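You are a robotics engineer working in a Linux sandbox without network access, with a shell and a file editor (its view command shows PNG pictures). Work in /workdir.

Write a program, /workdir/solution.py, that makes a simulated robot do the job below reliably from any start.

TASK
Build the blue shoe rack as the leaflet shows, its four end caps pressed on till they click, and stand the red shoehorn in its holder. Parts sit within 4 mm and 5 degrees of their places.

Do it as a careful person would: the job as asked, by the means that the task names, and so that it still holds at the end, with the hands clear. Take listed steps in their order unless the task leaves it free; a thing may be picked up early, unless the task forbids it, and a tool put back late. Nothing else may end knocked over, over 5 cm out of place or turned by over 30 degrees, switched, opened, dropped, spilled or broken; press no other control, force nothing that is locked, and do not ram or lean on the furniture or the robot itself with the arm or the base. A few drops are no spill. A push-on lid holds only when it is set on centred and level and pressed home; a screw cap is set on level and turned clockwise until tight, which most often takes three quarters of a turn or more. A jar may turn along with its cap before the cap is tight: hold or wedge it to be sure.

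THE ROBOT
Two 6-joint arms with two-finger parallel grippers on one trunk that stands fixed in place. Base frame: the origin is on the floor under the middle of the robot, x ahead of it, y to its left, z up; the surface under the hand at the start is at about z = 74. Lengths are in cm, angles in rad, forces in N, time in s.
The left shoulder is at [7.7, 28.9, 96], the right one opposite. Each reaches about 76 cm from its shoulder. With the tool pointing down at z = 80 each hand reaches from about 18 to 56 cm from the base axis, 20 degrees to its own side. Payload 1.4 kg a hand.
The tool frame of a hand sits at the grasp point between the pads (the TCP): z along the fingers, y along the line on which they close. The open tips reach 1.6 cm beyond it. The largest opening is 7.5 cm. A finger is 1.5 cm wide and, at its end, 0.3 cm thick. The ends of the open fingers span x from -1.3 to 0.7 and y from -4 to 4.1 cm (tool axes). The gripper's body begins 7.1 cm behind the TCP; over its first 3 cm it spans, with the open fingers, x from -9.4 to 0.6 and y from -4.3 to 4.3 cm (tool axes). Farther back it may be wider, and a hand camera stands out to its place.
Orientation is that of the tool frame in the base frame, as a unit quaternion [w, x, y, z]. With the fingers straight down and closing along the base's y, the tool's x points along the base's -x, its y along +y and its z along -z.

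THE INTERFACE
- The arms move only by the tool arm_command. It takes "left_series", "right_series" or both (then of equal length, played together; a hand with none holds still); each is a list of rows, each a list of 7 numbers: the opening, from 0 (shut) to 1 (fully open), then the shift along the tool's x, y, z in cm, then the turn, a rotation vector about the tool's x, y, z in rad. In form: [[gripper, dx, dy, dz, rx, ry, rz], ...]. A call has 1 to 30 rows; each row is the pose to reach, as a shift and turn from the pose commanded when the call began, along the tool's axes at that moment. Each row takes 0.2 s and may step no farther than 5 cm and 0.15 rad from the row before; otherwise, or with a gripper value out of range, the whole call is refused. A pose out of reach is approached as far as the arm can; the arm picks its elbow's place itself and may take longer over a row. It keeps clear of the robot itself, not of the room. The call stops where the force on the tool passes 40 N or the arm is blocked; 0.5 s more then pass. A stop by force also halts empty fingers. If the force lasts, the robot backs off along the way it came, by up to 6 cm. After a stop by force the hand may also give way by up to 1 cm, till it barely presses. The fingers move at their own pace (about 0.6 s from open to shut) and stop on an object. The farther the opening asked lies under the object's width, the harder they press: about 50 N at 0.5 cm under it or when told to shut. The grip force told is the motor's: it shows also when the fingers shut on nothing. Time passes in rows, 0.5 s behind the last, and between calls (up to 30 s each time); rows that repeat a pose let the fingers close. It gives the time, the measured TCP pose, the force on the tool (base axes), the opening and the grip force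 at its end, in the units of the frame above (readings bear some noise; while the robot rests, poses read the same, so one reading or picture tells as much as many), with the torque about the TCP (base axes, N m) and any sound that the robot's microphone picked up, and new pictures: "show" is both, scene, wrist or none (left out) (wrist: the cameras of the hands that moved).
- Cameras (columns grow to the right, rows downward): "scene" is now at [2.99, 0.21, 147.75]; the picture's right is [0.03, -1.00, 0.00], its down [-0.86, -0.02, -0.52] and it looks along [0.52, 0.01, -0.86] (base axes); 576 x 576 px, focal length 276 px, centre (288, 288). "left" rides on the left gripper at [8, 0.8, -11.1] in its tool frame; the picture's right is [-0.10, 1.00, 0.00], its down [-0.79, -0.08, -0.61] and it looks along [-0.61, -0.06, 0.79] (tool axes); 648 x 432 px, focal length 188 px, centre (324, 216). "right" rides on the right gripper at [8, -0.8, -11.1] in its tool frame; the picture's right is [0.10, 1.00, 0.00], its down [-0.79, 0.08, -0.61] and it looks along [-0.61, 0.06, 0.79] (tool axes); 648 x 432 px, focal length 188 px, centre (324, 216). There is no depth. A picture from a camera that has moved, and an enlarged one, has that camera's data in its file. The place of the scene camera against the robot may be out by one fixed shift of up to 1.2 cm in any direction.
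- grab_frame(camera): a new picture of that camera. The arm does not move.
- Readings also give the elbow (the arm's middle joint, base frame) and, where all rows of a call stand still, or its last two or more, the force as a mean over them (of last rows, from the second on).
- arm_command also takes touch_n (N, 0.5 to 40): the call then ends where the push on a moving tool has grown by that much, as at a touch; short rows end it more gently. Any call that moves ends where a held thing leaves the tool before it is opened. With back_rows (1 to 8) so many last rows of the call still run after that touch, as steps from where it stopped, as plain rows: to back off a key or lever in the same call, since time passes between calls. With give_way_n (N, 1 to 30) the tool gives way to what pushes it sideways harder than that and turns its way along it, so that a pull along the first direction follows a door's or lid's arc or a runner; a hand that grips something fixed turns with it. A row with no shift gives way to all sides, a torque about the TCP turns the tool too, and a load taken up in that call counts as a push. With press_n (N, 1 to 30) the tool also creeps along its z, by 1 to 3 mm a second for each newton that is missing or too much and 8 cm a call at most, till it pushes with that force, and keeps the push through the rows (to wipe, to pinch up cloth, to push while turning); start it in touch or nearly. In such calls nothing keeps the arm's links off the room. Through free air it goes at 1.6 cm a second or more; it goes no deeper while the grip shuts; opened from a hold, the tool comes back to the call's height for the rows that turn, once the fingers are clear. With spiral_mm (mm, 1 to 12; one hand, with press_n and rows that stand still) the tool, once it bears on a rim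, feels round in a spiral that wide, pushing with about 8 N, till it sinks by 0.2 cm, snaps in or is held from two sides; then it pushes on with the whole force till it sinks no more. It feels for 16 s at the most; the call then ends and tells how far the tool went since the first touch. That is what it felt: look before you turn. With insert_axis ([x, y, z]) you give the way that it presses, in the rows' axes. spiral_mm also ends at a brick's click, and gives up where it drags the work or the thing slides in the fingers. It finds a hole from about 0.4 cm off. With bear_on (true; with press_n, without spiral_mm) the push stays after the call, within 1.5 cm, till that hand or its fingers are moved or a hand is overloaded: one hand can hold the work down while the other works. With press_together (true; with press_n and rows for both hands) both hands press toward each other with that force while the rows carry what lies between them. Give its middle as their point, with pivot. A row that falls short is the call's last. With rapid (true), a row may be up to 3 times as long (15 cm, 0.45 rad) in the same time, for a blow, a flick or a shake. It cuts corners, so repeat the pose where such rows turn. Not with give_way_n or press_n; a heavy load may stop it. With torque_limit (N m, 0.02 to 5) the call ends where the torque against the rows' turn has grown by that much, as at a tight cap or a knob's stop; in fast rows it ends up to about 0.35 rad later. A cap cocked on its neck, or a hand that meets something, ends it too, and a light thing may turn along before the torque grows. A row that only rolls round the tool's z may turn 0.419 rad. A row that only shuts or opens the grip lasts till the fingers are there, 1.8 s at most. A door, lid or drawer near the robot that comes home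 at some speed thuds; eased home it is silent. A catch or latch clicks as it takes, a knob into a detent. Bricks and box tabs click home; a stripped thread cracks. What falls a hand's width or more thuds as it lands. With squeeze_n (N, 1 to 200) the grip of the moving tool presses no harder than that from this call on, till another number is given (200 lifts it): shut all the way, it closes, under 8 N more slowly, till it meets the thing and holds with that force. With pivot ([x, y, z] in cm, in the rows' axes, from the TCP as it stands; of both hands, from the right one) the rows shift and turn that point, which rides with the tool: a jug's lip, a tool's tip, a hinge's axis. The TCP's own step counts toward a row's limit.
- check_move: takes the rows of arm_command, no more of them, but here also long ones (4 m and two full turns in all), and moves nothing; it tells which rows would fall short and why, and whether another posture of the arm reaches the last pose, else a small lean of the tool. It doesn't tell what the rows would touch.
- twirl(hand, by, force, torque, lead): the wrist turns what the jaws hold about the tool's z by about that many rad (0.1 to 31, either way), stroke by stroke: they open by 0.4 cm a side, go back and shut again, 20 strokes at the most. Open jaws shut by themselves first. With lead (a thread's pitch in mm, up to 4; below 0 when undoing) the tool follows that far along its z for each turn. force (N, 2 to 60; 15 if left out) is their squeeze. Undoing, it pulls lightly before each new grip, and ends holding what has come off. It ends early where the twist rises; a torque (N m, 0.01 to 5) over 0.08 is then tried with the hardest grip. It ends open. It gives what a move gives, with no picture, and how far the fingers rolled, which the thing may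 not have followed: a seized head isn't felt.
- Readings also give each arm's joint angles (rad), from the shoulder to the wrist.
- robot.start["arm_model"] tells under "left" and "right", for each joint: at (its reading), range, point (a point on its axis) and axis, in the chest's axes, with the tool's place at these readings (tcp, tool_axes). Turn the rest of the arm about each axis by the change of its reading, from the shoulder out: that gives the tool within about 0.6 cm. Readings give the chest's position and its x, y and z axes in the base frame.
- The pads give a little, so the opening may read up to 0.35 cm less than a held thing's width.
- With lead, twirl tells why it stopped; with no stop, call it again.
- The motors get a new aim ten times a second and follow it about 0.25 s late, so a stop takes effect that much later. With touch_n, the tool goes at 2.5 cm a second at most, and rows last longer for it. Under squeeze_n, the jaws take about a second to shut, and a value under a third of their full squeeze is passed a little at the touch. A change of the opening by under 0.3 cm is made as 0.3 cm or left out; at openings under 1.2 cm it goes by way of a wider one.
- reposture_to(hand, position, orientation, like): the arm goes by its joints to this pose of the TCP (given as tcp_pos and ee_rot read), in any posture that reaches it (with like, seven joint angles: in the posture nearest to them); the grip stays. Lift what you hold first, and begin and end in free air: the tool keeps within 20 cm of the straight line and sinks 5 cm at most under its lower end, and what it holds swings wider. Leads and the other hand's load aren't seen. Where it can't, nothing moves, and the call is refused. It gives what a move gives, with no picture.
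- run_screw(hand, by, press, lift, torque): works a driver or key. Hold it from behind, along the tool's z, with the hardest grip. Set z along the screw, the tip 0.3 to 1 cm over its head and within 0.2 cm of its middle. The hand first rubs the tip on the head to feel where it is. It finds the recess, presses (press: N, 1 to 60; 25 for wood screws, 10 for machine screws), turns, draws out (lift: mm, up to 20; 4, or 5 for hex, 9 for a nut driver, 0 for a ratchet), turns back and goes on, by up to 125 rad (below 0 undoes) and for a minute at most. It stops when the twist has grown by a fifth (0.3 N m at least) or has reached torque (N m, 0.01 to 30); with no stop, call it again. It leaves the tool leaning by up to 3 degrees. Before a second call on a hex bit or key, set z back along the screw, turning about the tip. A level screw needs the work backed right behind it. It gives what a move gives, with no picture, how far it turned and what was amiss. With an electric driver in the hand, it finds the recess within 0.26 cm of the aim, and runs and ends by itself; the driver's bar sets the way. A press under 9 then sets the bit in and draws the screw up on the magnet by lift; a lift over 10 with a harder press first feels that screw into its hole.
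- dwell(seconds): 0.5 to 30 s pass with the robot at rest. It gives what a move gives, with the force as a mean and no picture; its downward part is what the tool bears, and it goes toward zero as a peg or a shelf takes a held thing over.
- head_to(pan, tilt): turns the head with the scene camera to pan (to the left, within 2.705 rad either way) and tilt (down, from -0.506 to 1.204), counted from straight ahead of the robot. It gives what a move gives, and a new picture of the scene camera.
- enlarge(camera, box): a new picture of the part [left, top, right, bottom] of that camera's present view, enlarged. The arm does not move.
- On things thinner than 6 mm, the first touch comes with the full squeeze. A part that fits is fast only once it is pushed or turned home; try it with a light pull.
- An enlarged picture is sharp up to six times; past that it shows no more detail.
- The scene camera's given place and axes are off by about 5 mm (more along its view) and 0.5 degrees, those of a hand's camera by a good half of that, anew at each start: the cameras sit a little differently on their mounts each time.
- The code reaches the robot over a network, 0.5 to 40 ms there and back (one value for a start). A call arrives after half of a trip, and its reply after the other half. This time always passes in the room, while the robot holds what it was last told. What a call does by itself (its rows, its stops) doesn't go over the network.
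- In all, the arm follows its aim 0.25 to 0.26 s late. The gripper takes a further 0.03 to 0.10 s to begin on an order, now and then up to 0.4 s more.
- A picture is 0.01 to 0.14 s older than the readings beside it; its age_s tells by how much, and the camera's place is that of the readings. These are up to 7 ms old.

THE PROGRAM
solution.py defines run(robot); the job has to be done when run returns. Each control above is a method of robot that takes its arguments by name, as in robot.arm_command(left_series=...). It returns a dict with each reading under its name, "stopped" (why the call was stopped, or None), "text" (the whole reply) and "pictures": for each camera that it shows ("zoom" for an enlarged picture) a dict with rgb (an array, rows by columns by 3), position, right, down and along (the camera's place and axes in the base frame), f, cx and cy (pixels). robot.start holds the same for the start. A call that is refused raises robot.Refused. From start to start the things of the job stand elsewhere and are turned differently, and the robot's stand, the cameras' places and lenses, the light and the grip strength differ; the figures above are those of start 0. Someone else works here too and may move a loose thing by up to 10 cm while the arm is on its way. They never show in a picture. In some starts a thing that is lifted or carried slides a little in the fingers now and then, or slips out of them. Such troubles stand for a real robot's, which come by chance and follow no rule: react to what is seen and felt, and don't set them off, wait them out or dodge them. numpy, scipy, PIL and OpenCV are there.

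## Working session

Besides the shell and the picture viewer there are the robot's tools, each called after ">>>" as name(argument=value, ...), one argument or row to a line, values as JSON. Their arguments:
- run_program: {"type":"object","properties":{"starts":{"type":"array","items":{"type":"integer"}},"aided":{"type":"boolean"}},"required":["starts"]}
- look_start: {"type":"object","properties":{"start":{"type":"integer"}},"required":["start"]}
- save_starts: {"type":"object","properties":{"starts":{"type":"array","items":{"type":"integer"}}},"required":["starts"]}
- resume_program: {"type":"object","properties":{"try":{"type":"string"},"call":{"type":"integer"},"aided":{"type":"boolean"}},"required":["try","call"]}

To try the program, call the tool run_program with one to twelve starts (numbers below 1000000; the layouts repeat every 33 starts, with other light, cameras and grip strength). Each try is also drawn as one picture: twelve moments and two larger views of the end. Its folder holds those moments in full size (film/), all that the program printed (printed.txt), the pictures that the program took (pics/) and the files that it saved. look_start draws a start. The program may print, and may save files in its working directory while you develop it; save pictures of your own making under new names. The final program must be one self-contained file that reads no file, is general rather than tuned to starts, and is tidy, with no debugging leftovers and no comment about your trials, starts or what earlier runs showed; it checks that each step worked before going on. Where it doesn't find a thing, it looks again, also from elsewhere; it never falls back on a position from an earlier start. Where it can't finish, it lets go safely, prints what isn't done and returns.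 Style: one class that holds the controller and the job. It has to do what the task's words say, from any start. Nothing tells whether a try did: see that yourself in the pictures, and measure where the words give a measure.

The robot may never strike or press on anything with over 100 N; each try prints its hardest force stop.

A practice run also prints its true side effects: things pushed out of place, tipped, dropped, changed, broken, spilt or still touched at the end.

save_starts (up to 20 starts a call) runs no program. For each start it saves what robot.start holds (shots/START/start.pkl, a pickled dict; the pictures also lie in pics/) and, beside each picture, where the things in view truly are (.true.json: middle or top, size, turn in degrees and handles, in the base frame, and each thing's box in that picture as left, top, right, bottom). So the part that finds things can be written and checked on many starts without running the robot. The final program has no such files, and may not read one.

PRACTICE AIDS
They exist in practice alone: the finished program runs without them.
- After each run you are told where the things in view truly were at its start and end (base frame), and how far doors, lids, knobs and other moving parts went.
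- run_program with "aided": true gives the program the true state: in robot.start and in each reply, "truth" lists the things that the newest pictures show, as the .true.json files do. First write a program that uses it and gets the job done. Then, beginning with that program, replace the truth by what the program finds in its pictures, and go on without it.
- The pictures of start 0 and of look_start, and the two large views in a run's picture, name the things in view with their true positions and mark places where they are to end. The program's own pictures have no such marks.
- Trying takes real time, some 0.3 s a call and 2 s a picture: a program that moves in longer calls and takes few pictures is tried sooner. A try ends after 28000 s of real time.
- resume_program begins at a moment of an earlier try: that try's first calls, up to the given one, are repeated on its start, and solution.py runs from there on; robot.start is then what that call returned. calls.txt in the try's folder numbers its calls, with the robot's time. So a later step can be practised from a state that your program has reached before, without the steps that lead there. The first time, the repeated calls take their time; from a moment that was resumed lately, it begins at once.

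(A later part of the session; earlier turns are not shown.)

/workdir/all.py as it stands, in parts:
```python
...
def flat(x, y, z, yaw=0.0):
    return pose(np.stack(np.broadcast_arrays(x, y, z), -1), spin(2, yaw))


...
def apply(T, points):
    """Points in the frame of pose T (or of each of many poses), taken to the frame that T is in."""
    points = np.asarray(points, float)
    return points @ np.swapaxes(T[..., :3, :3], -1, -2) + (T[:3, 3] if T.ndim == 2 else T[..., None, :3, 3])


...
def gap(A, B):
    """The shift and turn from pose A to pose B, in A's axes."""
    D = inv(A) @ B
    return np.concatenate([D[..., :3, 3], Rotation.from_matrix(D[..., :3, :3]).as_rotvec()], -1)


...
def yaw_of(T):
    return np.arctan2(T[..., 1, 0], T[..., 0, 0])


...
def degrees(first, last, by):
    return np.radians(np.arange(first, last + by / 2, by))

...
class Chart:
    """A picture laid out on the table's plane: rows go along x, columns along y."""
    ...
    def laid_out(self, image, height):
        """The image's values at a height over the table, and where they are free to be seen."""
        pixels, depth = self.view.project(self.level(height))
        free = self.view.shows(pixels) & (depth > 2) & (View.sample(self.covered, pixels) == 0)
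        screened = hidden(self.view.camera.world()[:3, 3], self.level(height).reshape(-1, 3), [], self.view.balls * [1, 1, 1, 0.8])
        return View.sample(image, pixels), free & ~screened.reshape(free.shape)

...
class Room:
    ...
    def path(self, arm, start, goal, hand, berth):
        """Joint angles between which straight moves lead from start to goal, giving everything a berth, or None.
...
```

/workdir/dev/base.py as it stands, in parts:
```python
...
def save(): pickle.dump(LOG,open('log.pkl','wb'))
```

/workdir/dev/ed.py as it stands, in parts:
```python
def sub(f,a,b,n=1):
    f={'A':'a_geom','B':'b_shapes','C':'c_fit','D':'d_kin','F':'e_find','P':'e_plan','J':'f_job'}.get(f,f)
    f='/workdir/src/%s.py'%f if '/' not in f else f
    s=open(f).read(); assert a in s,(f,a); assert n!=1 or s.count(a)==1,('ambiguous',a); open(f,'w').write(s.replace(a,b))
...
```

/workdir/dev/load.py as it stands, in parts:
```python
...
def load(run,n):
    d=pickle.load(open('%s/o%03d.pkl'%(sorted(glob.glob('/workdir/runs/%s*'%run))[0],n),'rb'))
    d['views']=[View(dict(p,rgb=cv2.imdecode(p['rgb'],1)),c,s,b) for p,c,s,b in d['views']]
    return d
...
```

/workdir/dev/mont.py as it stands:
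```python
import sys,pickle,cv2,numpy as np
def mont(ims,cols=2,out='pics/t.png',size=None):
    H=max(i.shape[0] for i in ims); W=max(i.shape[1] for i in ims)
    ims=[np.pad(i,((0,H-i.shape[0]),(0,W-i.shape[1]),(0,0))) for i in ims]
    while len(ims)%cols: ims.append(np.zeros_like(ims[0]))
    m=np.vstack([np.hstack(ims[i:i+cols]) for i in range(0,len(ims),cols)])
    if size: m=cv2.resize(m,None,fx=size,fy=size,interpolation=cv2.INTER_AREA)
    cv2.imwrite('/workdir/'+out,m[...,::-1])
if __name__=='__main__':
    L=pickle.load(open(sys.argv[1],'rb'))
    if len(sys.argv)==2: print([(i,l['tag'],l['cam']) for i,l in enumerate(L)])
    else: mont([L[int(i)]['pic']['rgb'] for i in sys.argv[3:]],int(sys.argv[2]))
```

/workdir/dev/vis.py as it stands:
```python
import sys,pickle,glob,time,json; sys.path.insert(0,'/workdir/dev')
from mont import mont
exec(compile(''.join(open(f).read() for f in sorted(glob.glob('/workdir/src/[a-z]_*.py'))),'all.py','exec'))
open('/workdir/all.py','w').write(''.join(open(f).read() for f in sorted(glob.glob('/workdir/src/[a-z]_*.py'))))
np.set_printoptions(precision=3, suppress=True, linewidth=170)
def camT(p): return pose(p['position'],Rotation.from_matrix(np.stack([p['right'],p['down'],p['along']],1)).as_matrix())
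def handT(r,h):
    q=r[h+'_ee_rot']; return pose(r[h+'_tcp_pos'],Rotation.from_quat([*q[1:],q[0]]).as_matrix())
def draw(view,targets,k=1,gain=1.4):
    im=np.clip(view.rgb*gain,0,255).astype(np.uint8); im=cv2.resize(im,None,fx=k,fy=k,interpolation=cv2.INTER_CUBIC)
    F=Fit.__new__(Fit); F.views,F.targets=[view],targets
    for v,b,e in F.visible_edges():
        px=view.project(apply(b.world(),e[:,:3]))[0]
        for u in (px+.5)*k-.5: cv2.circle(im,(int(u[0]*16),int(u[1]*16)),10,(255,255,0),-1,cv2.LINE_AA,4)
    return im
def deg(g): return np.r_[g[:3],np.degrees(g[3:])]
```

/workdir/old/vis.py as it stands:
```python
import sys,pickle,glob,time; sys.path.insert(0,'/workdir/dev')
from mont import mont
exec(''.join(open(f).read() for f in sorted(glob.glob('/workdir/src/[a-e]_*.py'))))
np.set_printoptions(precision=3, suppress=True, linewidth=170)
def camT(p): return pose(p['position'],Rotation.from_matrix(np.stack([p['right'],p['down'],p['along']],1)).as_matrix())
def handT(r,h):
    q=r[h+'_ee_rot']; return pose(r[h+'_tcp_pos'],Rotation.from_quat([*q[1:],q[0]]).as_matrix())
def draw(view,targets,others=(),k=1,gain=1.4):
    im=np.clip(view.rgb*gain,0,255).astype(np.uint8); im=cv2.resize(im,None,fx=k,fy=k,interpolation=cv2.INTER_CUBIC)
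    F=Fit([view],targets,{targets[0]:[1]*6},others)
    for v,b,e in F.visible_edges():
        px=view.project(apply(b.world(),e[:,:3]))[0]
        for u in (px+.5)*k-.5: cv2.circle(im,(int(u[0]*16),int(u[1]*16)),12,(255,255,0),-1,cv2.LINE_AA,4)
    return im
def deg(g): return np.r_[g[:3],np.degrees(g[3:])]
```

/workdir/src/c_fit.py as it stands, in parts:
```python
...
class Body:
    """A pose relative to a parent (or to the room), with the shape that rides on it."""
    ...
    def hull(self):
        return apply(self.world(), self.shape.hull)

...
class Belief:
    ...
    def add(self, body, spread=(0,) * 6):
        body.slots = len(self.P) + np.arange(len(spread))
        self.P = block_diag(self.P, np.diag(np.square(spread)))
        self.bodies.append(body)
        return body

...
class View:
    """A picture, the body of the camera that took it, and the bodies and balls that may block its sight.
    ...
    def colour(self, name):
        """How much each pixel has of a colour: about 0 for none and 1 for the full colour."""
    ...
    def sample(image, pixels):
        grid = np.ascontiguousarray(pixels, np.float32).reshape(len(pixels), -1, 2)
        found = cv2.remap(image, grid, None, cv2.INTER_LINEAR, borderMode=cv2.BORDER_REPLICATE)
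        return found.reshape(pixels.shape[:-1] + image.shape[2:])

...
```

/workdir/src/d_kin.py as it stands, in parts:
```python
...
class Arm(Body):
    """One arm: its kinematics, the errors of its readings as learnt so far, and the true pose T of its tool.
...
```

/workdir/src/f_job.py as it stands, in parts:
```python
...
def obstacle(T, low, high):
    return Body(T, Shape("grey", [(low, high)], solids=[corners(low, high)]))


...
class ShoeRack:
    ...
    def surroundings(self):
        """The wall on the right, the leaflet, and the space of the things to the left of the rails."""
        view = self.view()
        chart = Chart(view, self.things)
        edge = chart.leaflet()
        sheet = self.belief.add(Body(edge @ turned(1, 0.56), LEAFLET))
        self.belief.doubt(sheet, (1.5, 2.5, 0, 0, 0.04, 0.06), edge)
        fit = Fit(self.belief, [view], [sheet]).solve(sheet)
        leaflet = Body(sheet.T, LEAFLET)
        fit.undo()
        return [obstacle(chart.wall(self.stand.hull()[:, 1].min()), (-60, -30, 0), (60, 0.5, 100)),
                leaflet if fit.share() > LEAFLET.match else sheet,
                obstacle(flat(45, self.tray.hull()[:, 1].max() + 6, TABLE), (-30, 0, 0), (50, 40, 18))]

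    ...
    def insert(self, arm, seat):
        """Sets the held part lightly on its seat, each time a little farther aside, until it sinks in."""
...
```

```bash
cd /workdir; sed -n 1620,2025p solution.py
```

```text
        for coloured in (True, False, True):
            view.coloured = coloured
            if self.observe([view], [root if root is self.tray else part], [root] + [self.tray] * (part.kind is RAILS)):
                return
            self.belief.doubt(arm, self.BENT, arm.T @ pose(-Arm.TIP))
            self.belief.doubt(part, self.BENT)
            self.belief.doubt(root, self.NUDGED)
        raise Setback("the %s is not where it was" % part.kind.name)

    def grasp(self, plan):
        """Brings the fingers from above a part round it, steered by the hand's camera, and shuts them."""
        arm, part, kind = plan.arm, plan.part, plan.part.kind
        self.belief.doubt(part.lineage()[-1], self.NUDGED)
        if kind is HORNS:
            self.belief.doubt(part, self.LEANING, part.world())
        side = -arm.T[:3, 2]
        for _ in range(3):
            self.spot(arm, part)
            miss = size(gap(arm.T, part.world() @ plan.grip @ BACK_OFF)[:3])
            self.settle(arm, part.world() @ plan.grip @ BACK_OFF, 0.2, side=side)
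            if miss < 1:
                break
        for back in (2.3, 0):
            arrived = self.move(arm, shifted(part.world() @ plan.grip, back * side + 0.15 * UP))
            self.need(arrived, "the hand was stopped at the %s" % kind.name)
            self.spot(arm, part)
            T = shifted(part.world() @ plan.grip, back * side)
            if size(gap(arm.T, T)[:3] / (1 + back, 1, 1 + back)) > 0.22:
                self.settle(arm, T, 0.15, side=side if back else UP)
        self.set_fingers(arm, 0)
        self.need(abs(arm.width - kind.width) < 0.6, "the fingers missed the %s" % kind.name)

    def pick(self, plan):
        """Takes hold of a part and lifts it."""
        arm, part, kind = plan.arm, plan.part, plan.part.kind
        arm.opening, above = kind.opening, part.world() @ plan.grip @ BACK_OFF
        self.trail = [(part.parent, part.T)] if part.parent else []
        self.go(arm, above)
        try:
            self.grasp(plan)
        except Setback:
            self.shunned.append(above @ inv(BACK_OFF))
            self.set_fingers(arm, kind.opening)
            self.move(arm, above)
            self.lose(part, self.trail)
            raise
        arm.held = part
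        self.belief.attach(part, arm)
        miss = gap(np.eye(4), part.T @ plan.grip)
        part.T = step(miss * [1, 0, 1, 0, 1, 0]) @ inv(plan.grip)
        self.belief.doubt(part, (0.03, 0.05, 0.03, 0.015, 0.01, 0.015), arm.T)
        self.need(self.move(arm, raised(arm.T, kind.rise)), "the %s could not be lifted" % kind.name)

    def let_go(self, arm, parent):
        part, arm.held = arm.held, None
        self.set_fingers(arm, part.kind.slack)
        self.belief.attach(part, parent)
        self.move(arm, arm.T @ BACK_OFF)

    def best_turn(self, arm, goal):
        """The goal pose of the held part, turned so that the arm reaches it best."""
        part = arm.held
        goals = goal @ part.kind.turns
        costs = self.room(arm, [part], tight=True).station(arm, part.kind, goals @ inv(part.T), part.kind.slack)
        if not np.isfinite(costs).any():
            self.put_away(arm)
            raise Setback("the %s needs a new grip" % part.kind.name)
        return goals[costs.argmin()]

    def set_down(self, arm, goal):
        """Lays the held part on the table at a pose."""
        part, goal = arm.held, self.best_turn(arm, goal)
        self.go(arm, raised(goal, part.kind.rise) @ inv(part.T))
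        self.belief.doubt(part, self.SLID, arm.T)
        self.observe([self.view(arm)], [part])
        self.move(arm, raised(goal, 1.2) @ inv(part.T))
        self.move(arm, raised(goal, 0.05) @ inv(part.T), 0.5, trust=0)
        self.let_go(arm, None)
        part.put(goal)
        self.belief.doubt(part, (0.5, 0.5, 0, 0, 0, 0.03), afresh=True)
        lying = raised(part.shape.resting(part.shape.roll_in(goal)), TABLE)
        if size(goal[2, 2:] - lying[2, 2:]) > 0.02 or not self.observe([self.view(arm)], [part]):
            self.lose(part)

    def shift(self, plan):
        """Moves a part to another place on the table."""
        self.pick(plan)
        self.belief.doubt(plan.part, (0.1, 0.1, 0.1, 0.05, 0.03, 0.02), plan.arm.T)
        self.observe([self.view(plan.arm)], [plan.part])
        self.set_down(plan.arm, plan.goal)
        if plan.part in self.lost:
            self.review()

    def put_away(self, arm):
        """Lays the held part on any free spot that the arm reaches with its present grip, to be looked at anew."""
        part, room = arm.held, self.room(arm, [arm.held])
        for roll, drop in itertools.product((*part.shape.rolls, 0), (0.0, 0.7)):
            spots = raised(self.free_spots(part, roll, 200), drop)[:, None] @ part.kind.turns[None, ::1 if part.kind is CAPS else 3]
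            costs = room.station(arm, part.kind, spots @ inv(part.T), part.kind.slack)
            if np.isfinite(costs).any():
                self.set_down(arm, spots.reshape(-1, 4, 4)[costs.argmin()])
                return self.lose(part)
        raise Setback("there is no room to lay the %s down" % part.kind.name)

    # ------------------------------------------------------------ fitting parts to the rack

    def place_of(self, seat):
        """The pose of a seat in the room, moved along with the parts that bear it."""
        T = self.foot.T @ seat.T
        bearers = [each for each in self.seats if each.kind is seat.bearer and each.part]
        if not bearers:
            return T
        meant, actual = apply(raised(T, seat.kind.depth), seat.kind.joints), []
        for point in meant:
            bearer = min(bearers, key=lambda each: size((self.foot.T @ each.T)[:2, 3] - point[:2]))
            actual.append(apply(bearer.part.world() @ inv(self.foot.T @ bearer.T), point))
        (ax, ay, _), (bx, by, _) = meant[-1] - meant[0], actual[-1] - actual[0]
        yaw = np.arctan2(ax * by - ay * bx, ax * bx + ay * by)
        return pose(T[:3, 3] + np.mean(actual - meant, 0), spin(2, yaw) @ T[:3, :3])

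    def watch(self, arm, part):
        """Fits a part at its seat, and the rack, to pictures from both hands and the head."""
        joints = apply(part.world(), part.kind.joints)
        views = [self.view(arm), self.view(self.arms[arm is self.left], joints, 12)]
        views += [self.view(None, joint, 6) for joint in joints]
        if part.kind is not RAILS:
            views += [self.view(arm, joint, 3.5) for joint in joints]
        return self.observe(views, [self.foot, part], self.seated(POSTS, FRAMES))

    def jolt(self, share):
        """Allows for the rack having been pushed or shaken."""
        self.belief.doubt(self.foot, share * self.NUDGED)
        for post in self.seated(POSTS):
            self.belief.doubt(post, share * np.array([0.01, 0.01, 0, 0.008, 0.008, 0]), post.world())
        for frame in self.seated(FRAMES):
            self.belief.doubt(frame, share * np.array([0.12, 0.12, 0, 0, 0, 0.008]))

    @staticmethod
    def miss(part, T, upward=1.0):
        """How far the points at which a part meets the rack are from where the pose T has them, at the most."""
        here, there = apply(part.world(), part.kind.joints), apply(T, part.kind.joints)
        return min(size((here - ends) * [1, 1, upward]).max() for ends in (there, there[::-1]))

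    def sight(self, arm, part, slid):
        """Looks at a part at its seat, allowing for some sliding in the fingers, and for much more if it isn't found."""
        for share in (slid, 3):
            self.belief.doubt(part, share * self.SLID, arm.T)
            self.jolt(share)
            if self.watch(arm, part):
                return True
        return False

    def line_up(self, arm, over):
        """Brings the held part, by sight, to hover exactly at the mouth of its seat. over gives its pose at a height."""
        part, kind = arm.held, arm.held.kind
        for slid in (1, 0.1, 0.1, 0.1, 0.1):
            self.need(self.sight(arm, part, slid), "the %s and its seat are not to be seen" % kind.name)
            hover = over(kind.depth + 0.35)
            miss = self.miss(part, hover, 0.3)
            if miss > kind.play:
                self.settle(arm, hover @ inv(part.T), kind.play, apply(part.T, kind.joints))
            if miss < 0.25:
                break
        self.need(miss < 0.8, "the %s cannot be lined up with its seat" % kind.name)

    def lower(self, arm, over):
        """Lowers the held part toward its seat until it meets something, and tells how deep it got."""
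        part, kind = arm.held, arm.held.kind
        for depth in np.minimum((0.15 + kind.shove, 0.7 + kind.shove, 2.2, 3.2, np.inf), kind.depth):
            self.move(arm, over(kind.depth - depth) @ inv(part.T), 0.25, trust=0)
            reached = over(kind.depth)[2, 3] - part.world()[2, 3]
            allowed = 0.15 if arm.force[2] > 22 * kind.shove else kind.shove * (1 + 0.3 * depth)
            if depth == kind.depth or depth - reached > allowed:
                return reached

    def shows_inside(self, arm, over):
        """Whether the cameras show every joint of the held part well inside its seat."""
        part, kind = arm.held, arm.held.kind
        seen = self.sight(arm, part, 0.6)
        return seen and self.miss(part, over(0), 0) < 0.5 and self.miss(part, over(0)) < kind.depth - kind.caught

    def insert(self, arm, seat):
        """Sets the held part lightly on its seat, each time a little farther aside, until it sinks in."""
        part, kind = arm.held, arm.held.kind
        upright = self.place_of(seat)
        offset = inv(upright) @ self.best_turn(arm, upright @ kind.release)

        def over(height):
            return shifted(self.place_of(seat) @ offset, spin(2, 2.4 * tried) @ (0.013 * tried, 0, height))

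        self.go(arm, raised(upright @ offset, kind.rise) @ inv(part.T))
        for tried in range(10):
            self.line_up(arm, over)
            if self.lower(arm, over) > kind.caught and self.shows_inside(arm, over) or self.clicked:
                return
            self.move(arm, raised(arm.T, over(kind.depth + 1.2)[2, 3] - part.world()[2, 3]), 0.8, trust=0)
            self.settle(arm, over(kind.depth + 0.6) @ inv(part.T), 0.3)
        self.shunned.append(over(0) @ inv(part.T))
        raise Setback("the %s would not go into its seat" % kind.name)

    def press(self, arm):
        """Presses straight down, harder and harder, until something clicks or the force is reached.

        The arm bends aside under the load, so each push is aimed against what it has strayed so far.
        """
        start, against = arm.T, np.zeros(6)
        for depth in np.arange(0.4, 7.5, 0.4):
            self.follow(arm, [raised(start @ step(against), -depth)], trust=0)
            level = raised(start, arm.T[2, 3] - start[2, 3])
            if self.clicked or arm.force[2] > self.PRESS or self.reply["stopped"] or size(gap(start, arm.T)[:3]) > 1.8:
                break
            against = (against - 0.7 * gap(level, arm.T)) * (depth + 0.8) / (depth + 0.4)
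        self.move(arm, raised(level, 0.2), 0.6, trust=0)

    def press_from_above(self, arm, cap):
        """Presses on the top of a cap with the tips of the shut fingers."""
        self.set_fingers(arm, 0)
        touch = pose(apply(cap.world(), (0, 0, CAP_HEIGHT)), arm.T[:3, :3]) @ pose((-0.4, 0, -1.65))
        self.settle(arm, raised(touch, 0.4), 0.2)
        self.press(arm)
        self.move(arm, arm.T @ BACK_OFF)

    def fetch(self, kind, goal):
        """Picks up a loose part of a kind with a grip that suits the goal, by way of the table if need be."""
        for bearable in (9, 10, 10, 10, 99, 99):
            ranks = {part: self.backwardness(part, goal) for part in self.loose(kind)}
            self.need(ranks, "no %s is to be seen" % kind.name)
            plans = (self.next_move([part for part in ranks if ranks[part] == rank], goal, bearable)
                     for rank in sorted(set(ranks.values())))
            plan = next((plan for plan in plans if plan.arm), None)
            self.need(plan, "no %s is within reach" % kind.name)
            if plan.goal is goal:
                self.pick(plan)
                return plan.arm
            self.shift(plan)
        raise Setback("no %s can be brought to its seat" % kind.name)

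    def sits(self, part, seat):
        return self.miss(part, self.place_of(seat)) < 0.35

    def fit_part(self, seat):
        """Takes a loose part to a seat of the rack, and checks that it sits there."""
        kind = seat.kind
        arm = next((arm for arm in self.arms if arm.held), None) or self.fetch(kind, self.place_of(seat) @ kind.release)
        part, self.clicked = arm.held, False
        self.trail.append((self.foot, inv(self.foot.T) @ self.place_of(seat)))
        self.insert(arm, seat)
        if kind is CAPS and not self.clicked:
            self.press(arm)
        self.let_go(arm, self.foot)
        self.check_seat(arm, part, seat)
        for _ in range(3):
            if kind is CAPS and not self.clicked:
                self.press_from_above(arm, part)
                self.check_seat(arm, part, seat)
        self.need(self.clicked if kind is CAPS else self.sits(part, seat), "the %s does not sit" % kind.name)
        return part

    def check_seat(self, arm, part, seat):
        """Finds a part that has been let go at its seat."""
        part.put(self.place_of(seat), self.foot)
        self.belief.doubt(part, (0.1, 0.1, 0.2, 0.01, 0.01, 0.01), afresh=True)
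        if part.kind is HORNS:
            self.belief.doubt(part, self.LEANING, part.world())
        self.jolt(1)
        if not self.watch(arm, part):
            self.jolt(4)
            if not self.watch(arm, part) and not self.clicked:
                self.lose(part, self.trail)
                raise Setback("the %s is not at its seat" % part.kind.name)

    # ------------------------------------------------------------ the steps

    def skeleton(self, T, *kinds):
        """The foot with its parts of some kinds, as they would stand if it lay at the pose T."""
        return [Body(T, FOOT)] + [Body(place, kind.shape) for kind in kinds for place in self.places_for(kind, T)]

    def places_for(self, kind, T):
        return [T @ seat.T for seat in self.seats if seat.kind is kind]

    def foot_goals(self, middle, spread):
        """Poses for the foot round a middle (x, y, yaw), the best first, each with the small parts that are in its way."""
        offsets = np.array(list(itertools.product(np.linspace(-1.5, 1.5, 15), repeat=3)))
        offsets = offsets[size(offsets) < 1.6]
        x, y, yaw = (middle + offsets * spread).T
        goals, small = flat(x, y, TABLE, yaw), self.loose(FRAMES, CAPS)
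        points, radii = apply(goals, FOOT.balls[:, :3]), FOOT.balls[:, 3]
        fixed = Room([body for body in self.things if body not in [self.foot, *small]] + self.scenery)
        space = (fixed.distance(points) - radii).min(1)
        outside = [np.maximum(np.abs(apply(inv(goals), part.hull())[..., :2]) - [14.8, 11.2], 0) for part in small]
        in_way = np.array([np.minimum(size(out).min(1), (Room([part]).distance(points) - radii).min(1)) < 2
                           for part, out in zip(small, outside)]).reshape(-1, len(goals))
        ranks = size(offsets) ** 2 + 1.5 * in_way.sum(0) + np.maximum(4 - space, 0)
        return [(goals[k], list(itertools.compress(small, in_way[:, k]))) for k in np.argsort(ranks) if space[k] > 1.5][:25]

    def foot_plans(self):
        """Moves that bring the foot toward the work place: it is turned in two stages if need be, and its way is cleared first."""
        work = flat(*self.WORK[:2], TABLE, self.WORK[2])
        halfway = self.WORK + (0, 0, yaw_of(inv(work) @ self.foot.T) / 2)
        for middle, spread in ((self.WORK, self.WORK_RANGE), (halfway, self.WORK_RANGE * (2.5, 2, 1))):
            for goal, blockers in self.foot_goals(middle, spread):
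                plan = self.plans(self.foot, [goal], without=blockers)[0]
                if plan.arm and blockers:
                    plan = self.clear_away(blockers[0], goal if middle is self.WORK else work, Body(goal, FOOT))
                if plan.arm:
                    yield plan

    def place_foot(self, allowed):
        """Brings the foot to where both arms reach all its seats, unless it is no farther from there than allowed."""
        for limit in [allowed] + [1.8] * 10:
            offset = np.r_[self.foot.T[:2, 3] - self.WORK[:2], wrap(yaw_of(self.foot.T) - self.WORK[2])]
            if size(offset / self.WORK_RANGE) < limit:
                return
            plan = next(self.foot_plans(), None)
            self.need(plan or limit < 1.8, "the foot cannot be brought within reach")
            if plan:
                self.shift(plan)
        raise Setback("the foot does not stay within reach")

    def clear_away(self, part, T, *imagined):
        """A plan that lays a frame or a cap where it is handy for a rack at the pose T."""
        rack = self.skeleton(T, POSTS, *[FRAMES] * (part.kind is CAPS))
        return self.stopover(part, self.places_for(part.kind, T), [*rack, *imagined])

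    def make_way(self):
        """Moves frames and caps that the growing rack would make hard to reach, and rights those that have fallen over."""
        for part in self.loose(FRAMES, CAPS):
            rack = self.skeleton(self.foot.T, POSTS, *[FRAMES] * (part.kind is CAPS))
            hindered = self.handiness(part, rack, self.loose(POSTS)) > max(self.handiness(part) + 1.2, 2)
            if part in self.things and (hindered or part.shape.roll_in(part.world())):
                plan = self.clear_away(part, self.foot.T)
                if plan.arm:
                    self.shift(plan)

    def open_steps(self):
        return [name for name, seats in self.steps.items() if not all(seat.part for seat in seats)]

    def advance(self):
        """Fills the farthest empty seat of the first step that is not done."""
        seats = [seat for seat in self.steps[self.open_steps()[0]] if not seat.part]
        kind = seats[0].kind
        for arm in self.arms:
            if arm.held and arm.held.kind is not kind:
                self.put_away(arm)
                self.review()
        if not self.seated(RAILS):
            self.place_foot(1.8)
        if kind is POSTS and not self.seated(POSTS) and self.failures < 4:
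            self.make_way()
        seat = max(seats, key=lambda seat: size(self.place_of(seat)[:3, 3] - self.arms[kind is not RAILS].base))
        present = [part for part in self.loose(kind) if kind is not CAPS and part.parent is self.foot and self.sits(part, seat)]
        seat.part = present[0] if present else self.fit_part(seat)

    def recover(self):
        """Lays down what is better gripped anew, and has a new look at everything."""
        for arm in self.arms:
            if arm.held and arm.held.kind in (BASES, FRAMES, CAPS, RAILS, POSTS)[:3 if self.failures < 3 else 5]:
                self.put_away(arm)
        self.review()

    def attempt(self, action, *arguments):
        """Tries an action until it works."""
        for failures in range(TRIES):
            self.failures = failures
            try:
                if failures:
                    self.recover()
                return action(*arguments)
            except Setback as setback:
                print("Setback:", setback)
                if failures == TRIES - 1:
                    raise

    def assemble(self):
        """Works through the leaflet, and looks the rack over after each of its steps."""
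        for _ in range(2 * len(self.seats)):
            before = self.open_steps()
            self.attempt(self.advance)
            if self.open_steps() != before:
                self.attempt(self.review)
            if not self.open_steps():
                return
        raise Setback("parts keep leaving their seats")

    def give_up(self, reason):
        """Lets go safely, takes the hands clear, and tells what is not done."""
        print("Stopped because %s. Not done: %s." % (reason, ", ".join(self.open_steps()) or "the last check"))
        for arm in self.arms:
            with contextlib.suppress(Setback, self.robot.Refused):
                if arm.held:
                    self.put_away(arm)
        with contextlib.suppress(Setback, self.robot.Refused):
            self.park()

    def work(self):
        try:
            self.get_ready()
            self.attempt(self.survey)
            self.attempt(self.place_foot, 1.2)
            self.assemble()
        except (Setback, self.robot.Refused) as trouble:
            self.give_up(trouble)


def run(robot):
    ShoeRack(robot).work()
```

View /workdir/runs/030_start30/film.png

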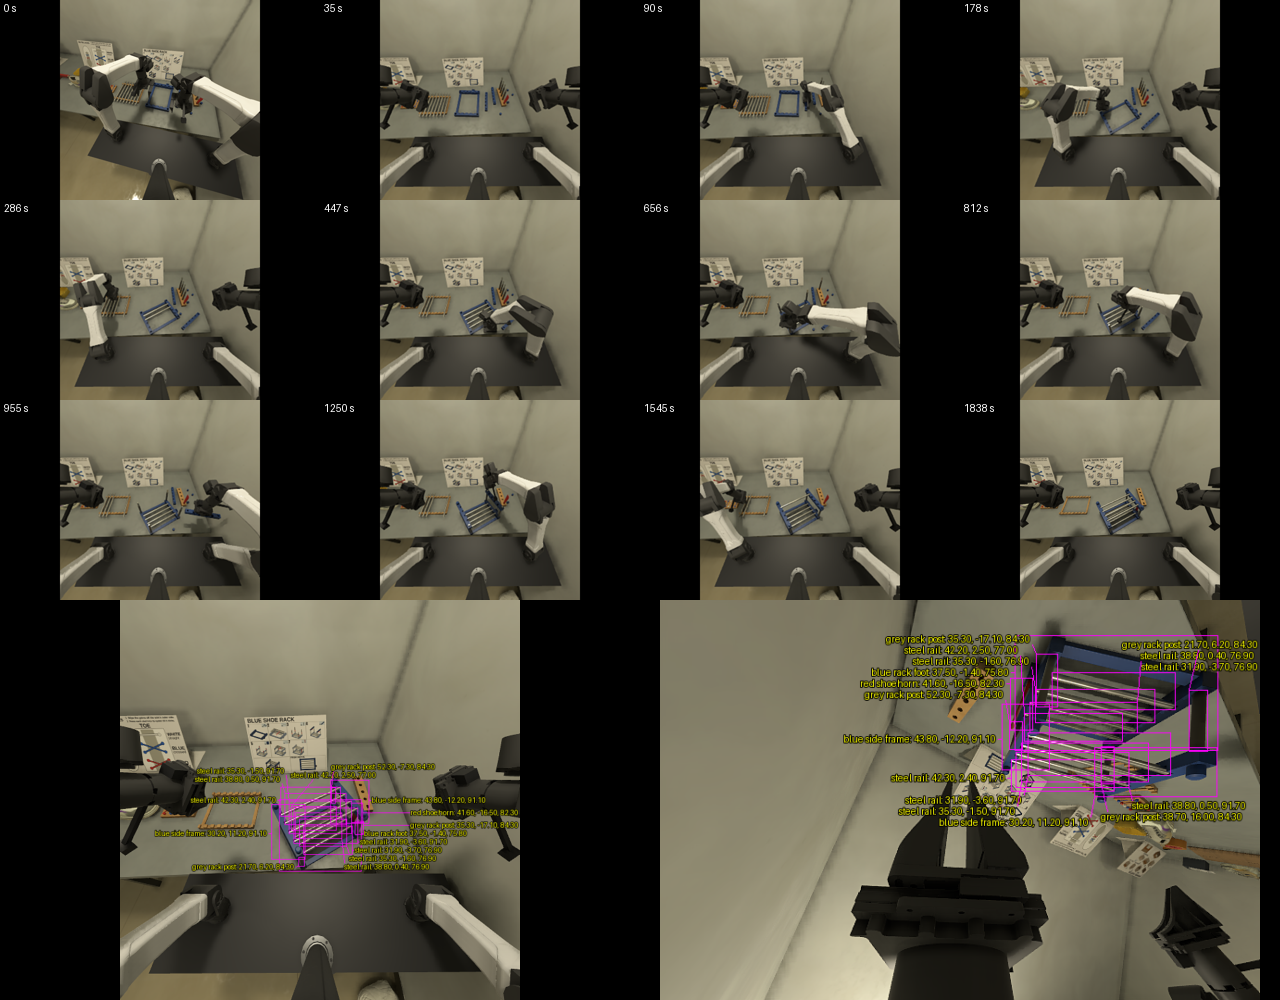

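```bash
cd /workdir; ls shots | sort -n | tr '\n' ' '; echo; ls shots/30 shots/30/pics; ls runs/030_start30/pics | sort -n | head -20; cat dev/load.py | head -60
```

```text
0 1 2 3 4 5 6 7 8 9 10 11 12 13 14 15 16 17 18 19 
000_left.json
000_left.png
000_right.json
000_right.png
000_scene.json
000_scene.png
001_scene.json
001_scene.png
011_zoom.json
011_zoom.png
012_zoom.json
012_zoom.png
013_scene.json
013_scene.png
014_zoom.json
014_zoom.png
015_zoom.json
015_zoom.png
016_zoom.json
016_zoom.png
from vis import *
import types
_m=types.ModuleType('<run_path>'); _m.__dict__.update(globals()); _m._shared=lambda n: globals()[n]; sys.modules['<run_path>']=_m
def load(run,n):
    d=pickle.load(open('%s/o%03d.pkl'%(sorted(glob.glob('/workdir/runs/%s*'%run))[0],n),'rb'))
    d['views']=[View(dict(p,rgb=cv2.imdecode(p['rgb'],1)),c,s,b) for p,c,s,b in d['views']]
    return d
import zlib
def ck(run,n):
    job=ShoeRack.__new__(ShoeRack); job.failures=0; job.shunned=[]; job.__dict__.update(pickle.loads(zlib.decompress(open('%s/ck%04d.pkl'%(sorted(glob.glob('/workdir/runs/%s*'%run))[0],n),'rb').read()))); return job
def old(run,n):
    job=ck(run,n)
    if not hasattr(job,'lost'):
        job.lost,job.trail,job.holders,job.eyes={},[],(job.foot,job.tray,job.stand),[None,*job.arms]
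        job.lenses={None:job.lenses['scene'],job.left:job.lenses['left'],job.right:job.lenses['right']}
    return job
def tl(T): return "(%.1f %.1f %.1f|h%.0f t%.0f l%.0f)" % (*T[:3, 3], np.degrees(np.arctan2(-T[0, 1], T[1, 1])), np.degrees(np.arccos(-T[2, 2].clip(-1, 1))), np.degrees(np.arcsin(T[2, 1])))
def ps(T): return "(%.1f %.1f %.1f|%.0f up%.2f)" % (*T[:3, 3], np.degrees(yaw_of(T)),T[2,2])
def pl(a): return "none" if not a.arm else "%.1f %s %s -> %s"%(a.cost,a.arm.side,tl(a.part.world()@a.grip),ps(a.goal))
def gload(f):
    d=pickle.load(open(f,'rb')); job=ShoeRack.__new__(ShoeRack); job.failures=0; job.shunned=[]; job.__dict__.update(d['job']); d['job']=job
    d['views']=[View(dict(p,rgb=cv2.imdecode(p['rgb'],1)),c,s,b) for p,c,s,b in d['views']]
    return d
def searches(run,name):
    for d in sorted(glob.glob('/workdir/runs/%s'%run)):
        last=None
        for l in open(d+'/log.txt'):
            if 'search g' in l: last=l.split()[-1]
            elif ' find '+name in l: yield '%s/%s.pkl'%(d,last)ls: cannot access 'shots/30': No such file or directory
ls: cannot access 'shots/30/pics': No such file or directory
```

```bash
cd /workdir; cat > dev/edge0.py <<'E'
import glob,os,json,re,sys
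import numpy as np, cv2
from PIL import Image
def parked(d):
    fs=sorted(glob.glob(d+'/pics/*_scene.png'),key=lambda f:int(os.path.basename(f).split('_')[0]))
    fs=[f for f in fs if int(os.path.basename(f).split('_')[0])>8]
    return fs[0] if fs else None
def allruns():
    out=[]
    for d in sorted(glob.glob('/workdir/runs/0[23]*_start*')):
        n=int(d.split('/')[-1][:3]); s=int(d.split('start')[-1])
        f=parked(d)
        if f and int(os.path.basename(f).split('_')[0])<20: out.append((n,s,f))
    return out
if __name__=='__main__':
    by={}
    for n,s,f in allruns(): by[s%33]=(n,s,f)
    print(sorted(by), len(allruns()))
    tiles=[]
    for k in sorted(by):
        n,s,f=by[k]; J=json.load(open(f[:-3]+'json')); im=np.array(Image.open(f).convert('RGB'))
        xs=np.arange(36,8,-0.25); ys=np.arange(60,-65,-0.25)
        P=np.stack([*np.meshgrid(xs,ys,indexing='ij'),np.full((len(xs),len(ys)),74.)],-1)-J['position']
        z=P@J['along']; u=J['cx']+J['f']*(P@J['right'])/z-.5; v=J['cy']+J['f']*(P@J['down'])/z-.5
        t=cv2.remap(im,u.astype('f4'),v.astype('f4'),cv2.INTER_LINEAR)
        t=np.clip(t*1.4,0,255).astype('u1')
        for x in (20,25): t[int((36-x)*4),::8]=(255,0,0)
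        cv2.putText(t,f'{k} ({s})',(4,14),0,0.5,(255,255,0),1); t[-2:]=255; t[:,-2:]=255
        tiles.append(t)
    while len(tiles)%3: tiles.append(0*tiles[0])
    Image.fromarray(np.vstack([np.hstack(tiles[i:i+3]) for i in range(0,len(tiles),3)])).save('/workdir/pics/edges.png')
E
python3 dev/edge0.py
```

```text
[0, 1, 2, 3, 4, 5, 6, 7, 8, 9, 10, 11, 12, 13, 14, 15, 16, 17, 18, 19, 20, 21, 22, 23, 24, 25, 26, 27, 28, 29, 30, 31] 120
```

View /workdir/pics/edges.png

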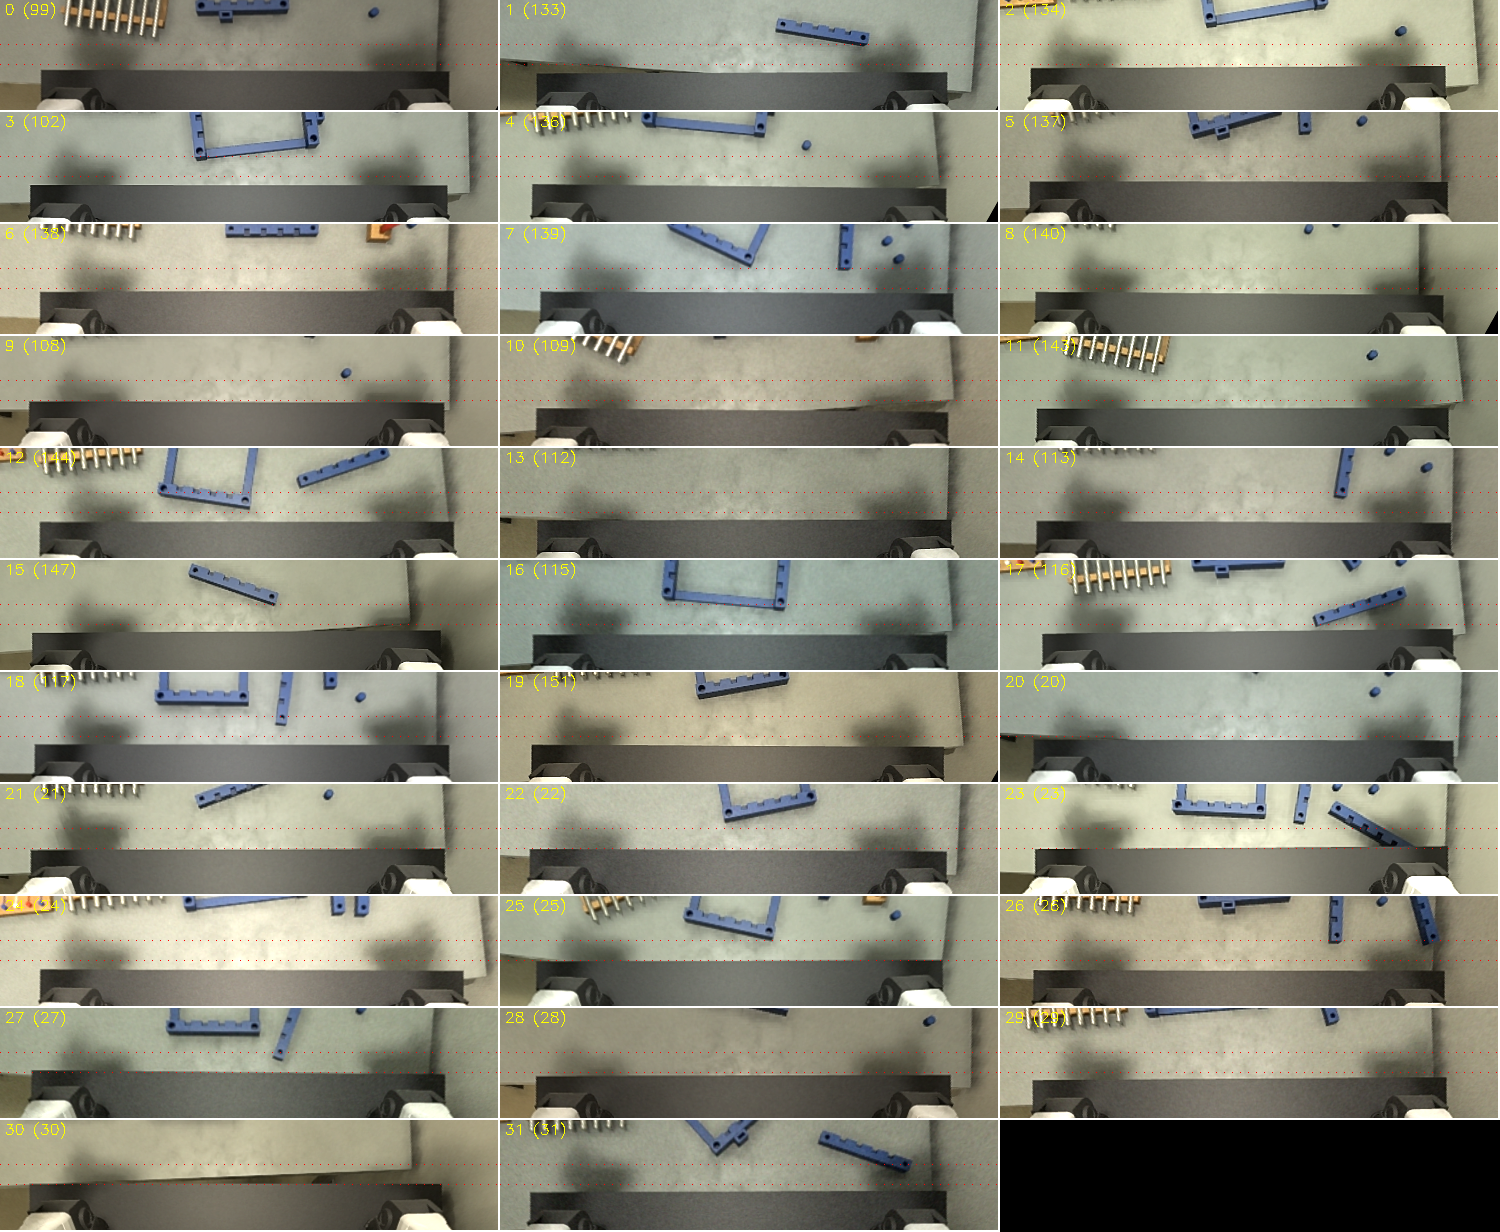

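```bash
cd /workdir; cp -r src old/src_030; cp solution.py old/solution_030.py; cat dev/build.sh; cat dev/ed.py; cat dev/vis.py | head -30; ls src; grep -n "def wall" -A 12 src/e_find.py
```

```text
#!/bin/bash
cd /workdir; cat src/[a-f]_*.py > solution.py
if [ "$1" = dev ]; then cat dev/debug.py >> solution.py; shift; for l in "$@"; do echo "$l" >> solution.py; done; fi
python3 -m py_compile solution.py && wc -l solution.py && python3 dev/lint.py
def sub(f,a,b,n=1):
    f={'A':'a_geom','B':'b_shapes','C':'c_fit','D':'d_kin','F':'e_find','P':'e_plan','J':'f_job'}.get(f,f)
    f='/workdir/src/%s.py'%f if '/' not in f else f
    s=open(f).read(); assert a in s,(f,a); assert n!=1 or s.count(a)==1,('ambiguous',a); open(f,'w').write(s.replace(a,b))
def between(f,a,b,new):
    f='/workdir/src/%s.py'%{'A':'a_geom','B':'b_shapes','C':'c_fit','D':'d_kin','F':'e_find','P':'e_plan','J':'f_job'}[f]
    s=open(f).read(); i=s.index(a); j=s.index(b,i); open(f,'w').write(s[:i]+new+s[j:])
import sys,pickle,glob,time,json; sys.path.insert(0,'/workdir/dev')
from mont import mont
exec(compile(''.join(open(f).read() for f in sorted(glob.glob('/workdir/src/[a-z]_*.py'))),'all.py','exec'))
open('/workdir/all.py','w').write(''.join(open(f).read() for f in sorted(glob.glob('/workdir/src/[a-z]_*.py'))))
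np.set_printoptions(precision=3, suppress=True, linewidth=170)
def camT(p): return pose(p['position'],Rotation.from_matrix(np.stack([p['right'],p['down'],p['along']],1)).as_matrix())
def handT(r,h):
    q=r[h+'_ee_rot']; return pose(r[h+'_tcp_pos'],Rotation.from_quat([*q[1:],q[0]]).as_matrix())
def draw(view,targets,k=1,gain=1.4):
    im=np.clip(view.rgb*gain,0,255).astype(np.uint8); im=cv2.resize(im,None,fx=k,fy=k,interpolation=cv2.INTER_CUBIC)
    F=Fit.__new__(Fit); F.views,F.targets=[view],targets
    for v,b,e in F.visible_edges():
        px=view.project(apply(b.world(),e[:,:3]))[0]
        for u in (px+.5)*k-.5: cv2.circle(im,(int(u[0]*16),int(u[1]*16)),10,(255,255,0),-1,cv2.LINE_AA,4)
    return im
def deg(g): return np.r_[g[:3],np.degrees(g[3:])]
a_geom.py
b_shapes.py
c_fit.py
d_kin.py
e_find.py
e_plan.py
f_job.py
58:    def wall(self, start):
59-        """The dark line in which the table meets a wall to the right of y = start, as a pose on that line."""
60-        light, free = self.laid_out(self.view.colour("grey"), 0)
61-        xs, ys = self.GRID[:, 0, 0] - 45, self.GRID[0, :, 1]
62-        dip = np.minimum(np.roll(light, 6, 1), np.roll(light, -6, 1)) - ndimage.uniform_filter(light, 3)
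63-        dip = ndimage.minimum_filter(free, 13) * np.tanh(dip.clip(0) / 0.3)
64-        lines = [(y, yaw) for y in ys[ys < start] for yaw in degrees(-15, 15, 0.5)]
65-        cells = np.rint((np.array([y + xs * np.tan(yaw) for y, yaw in lines]) - ys[0]) / self.CELL).astype(int)
66-        scores = dip[np.arange(len(xs)), cells.clip(0, len(ys) - 1)].mean(1)
67-        y, yaw = lines[scores.argmax()]
68-        return flat(45, y, TABLE, yaw)
69-
70-    def leaflet(self):
```

```bash
cd /workdir; python3 - <<'E'
import sys; sys.path.insert(0,'dev')
from ed import *
sub('F','''    def leaflet(self):''','''    def brink(self, wall):
        """The table's near edge, as a pose where it meets the wall. If it is not to be seen, it lies under the robot."""
        light, free = self.laid_out(self.view.colour("grey"), 0)
        drop = np.abs(np.roll(light, 2, 0) - np.roll(light, -2, 0))
        evidence = (free * (np.tanh(drop / 0.3) - 0.7)).astype(np.float32)
        lines = wall @ flat(np.arange(-45, -10, self.CELL), 0, 0)
        cells = (apply(lines, np.outer(np.arange(90), (0, 1, 0)))[..., :2] - self.GRID[0, 0]) / self.CELL
        return lines[View.sample(evidence, cells[..., ::-1]).sum(1).clip(3).argmax()]

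    def leaflet(self):''')
sub('J','''        """The wall on the right, the leaflet, and the space of the things to the left of the rails."""
        view = self.view()
        chart = Chart(view, self.things)
        edge = chart.leaflet()''','''        """The wall on the right, the table's near edge, the leaflet, and the space of the things to the left of the rails."""
        view = self.view()
        chart = Chart(view, self.things + self.scenery[:1])
        edge, wall = chart.leaflet(), chart.wall(self.stand.hull()[:, 1].min())''')
sub('J','''        return [obstacle(chart.wall(self.stand.hull()[:, 1].min()), (-60, -30, 0), (60, 0.5, 100)),
''','''        return [obstacle(wall, (-60, -30, 0), (60, 0.5, 100)), obstacle(chart.brink(wall), (-20, 0, -1), (-1.5, 120, 0)),
''')
E
cat > dev/edge1.py <<'E'
from vis import *
from edge0 import allruns
from PIL import Image
plate=obstacle(np.eye(4), (-20, -48, 0), (16.5, 48, 90))
start=pickle.load(open('/workdir/shots/0/start.pkl','rb'))
arms=[Arm(s,start['arm_model'][s]) for s in('left','right')]
for a in arms: a.width=7.5
balls=np.vstack([a.balls(a.PARK) for a in arms])
seen=set()
for n,s,f in sorted(allruns(),key=lambda r:r[1]%33):
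    if s in seen: continue
    seen.add(s)
    J=json.load(open(f[:-3]+'json')); J['rgb']=np.array(Image.open(f).convert('RGB'))
    v=View(J,Body(camT(J)),[],balls)
    a,b=Chart(v,[]),Chart(v,[plate])
    wa,wb=a.wall(-38),b.wall(-38); la,lb=a.leaflet(),b.leaflet()
    k=b.brink(wb); x0=k[0,3]-np.tan(yaw_of(k))*(0-k[1,3])
    d=np.abs(gap(wa,wb)).max(), np.abs(gap(la,lb)).max()
    if x0>8 or max(d)>0.3: print(s%33,s,'wall %.1f %.1f'%(wb[1,3],np.degrees(yaw_of(wb))),'changes %.2f %.2f'%d,'brink at wall %.1f, at y=0 %.1f'%(k[0,3],x0))
print(len(seen))
E
cd dev && python3 edge1.py
```

```text
1 34 wall -61.6 -4.5 changes 0.00 0.00 brink at wall 14.5, at y=0 19.2
7 106 wall -53.2 -2.5 changes 0.40 0.00 brink at wall 0.0, at y=0 2.3
7 139 wall -54.0 -2.5 changes 0.40 0.03 brink at wall 0.0, at y=0 2.3
8 8 wall -46.0 0.5 changes 0.40 0.00 brink at wall 20.8, at y=0 20.4
8 107 wall -46.8 1.0 changes 0.00 0.00 brink at wall 21.2, at y=0 20.4
9 9 wall -52.8 -0.5 changes 0.40 0.00 brink at wall 0.0, at y=0 0.5
9 42 wall -56.0 0.0 changes 0.40 0.01 brink at wall 0.0, at y=0 0.0
9 108 wall -53.2 0.0 changes 0.00 0.00 brink at wall 20.4, at y=0 20.4
10 10 wall -51.6 5.0 changes 0.00 0.00 brink at wall 22.1, at y=0 17.4
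12 144 wall -50.4 5.5 changes 0.40 0.00 brink at wall 0.2, at y=0 -5.1
14 47 wall -53.2 -1.5 changes 0.40 0.00 brink at wall 0.0, at y=0 1.4
15 15 wall -42.8 4.0 changes 0.40 0.02 brink at wall 22.1, at y=0 19.0
15 114 wall -44.0 4.0 changes 0.40 0.01 brink at wall 0.1, at y=0 -3.2
20 20 wall -56.8 -3.0 changes 0.40 0.04 brink at wall 0.1, at y=0 2.9
23 23 wall -53.2 -2.0 changes 0.40 0.00 brink at wall 0.0, at y=0 1.8
30 30 wall -42.8 2.0 changes 0.00 0.00 brink at wall 23.6, at y=0 22.1
74
```

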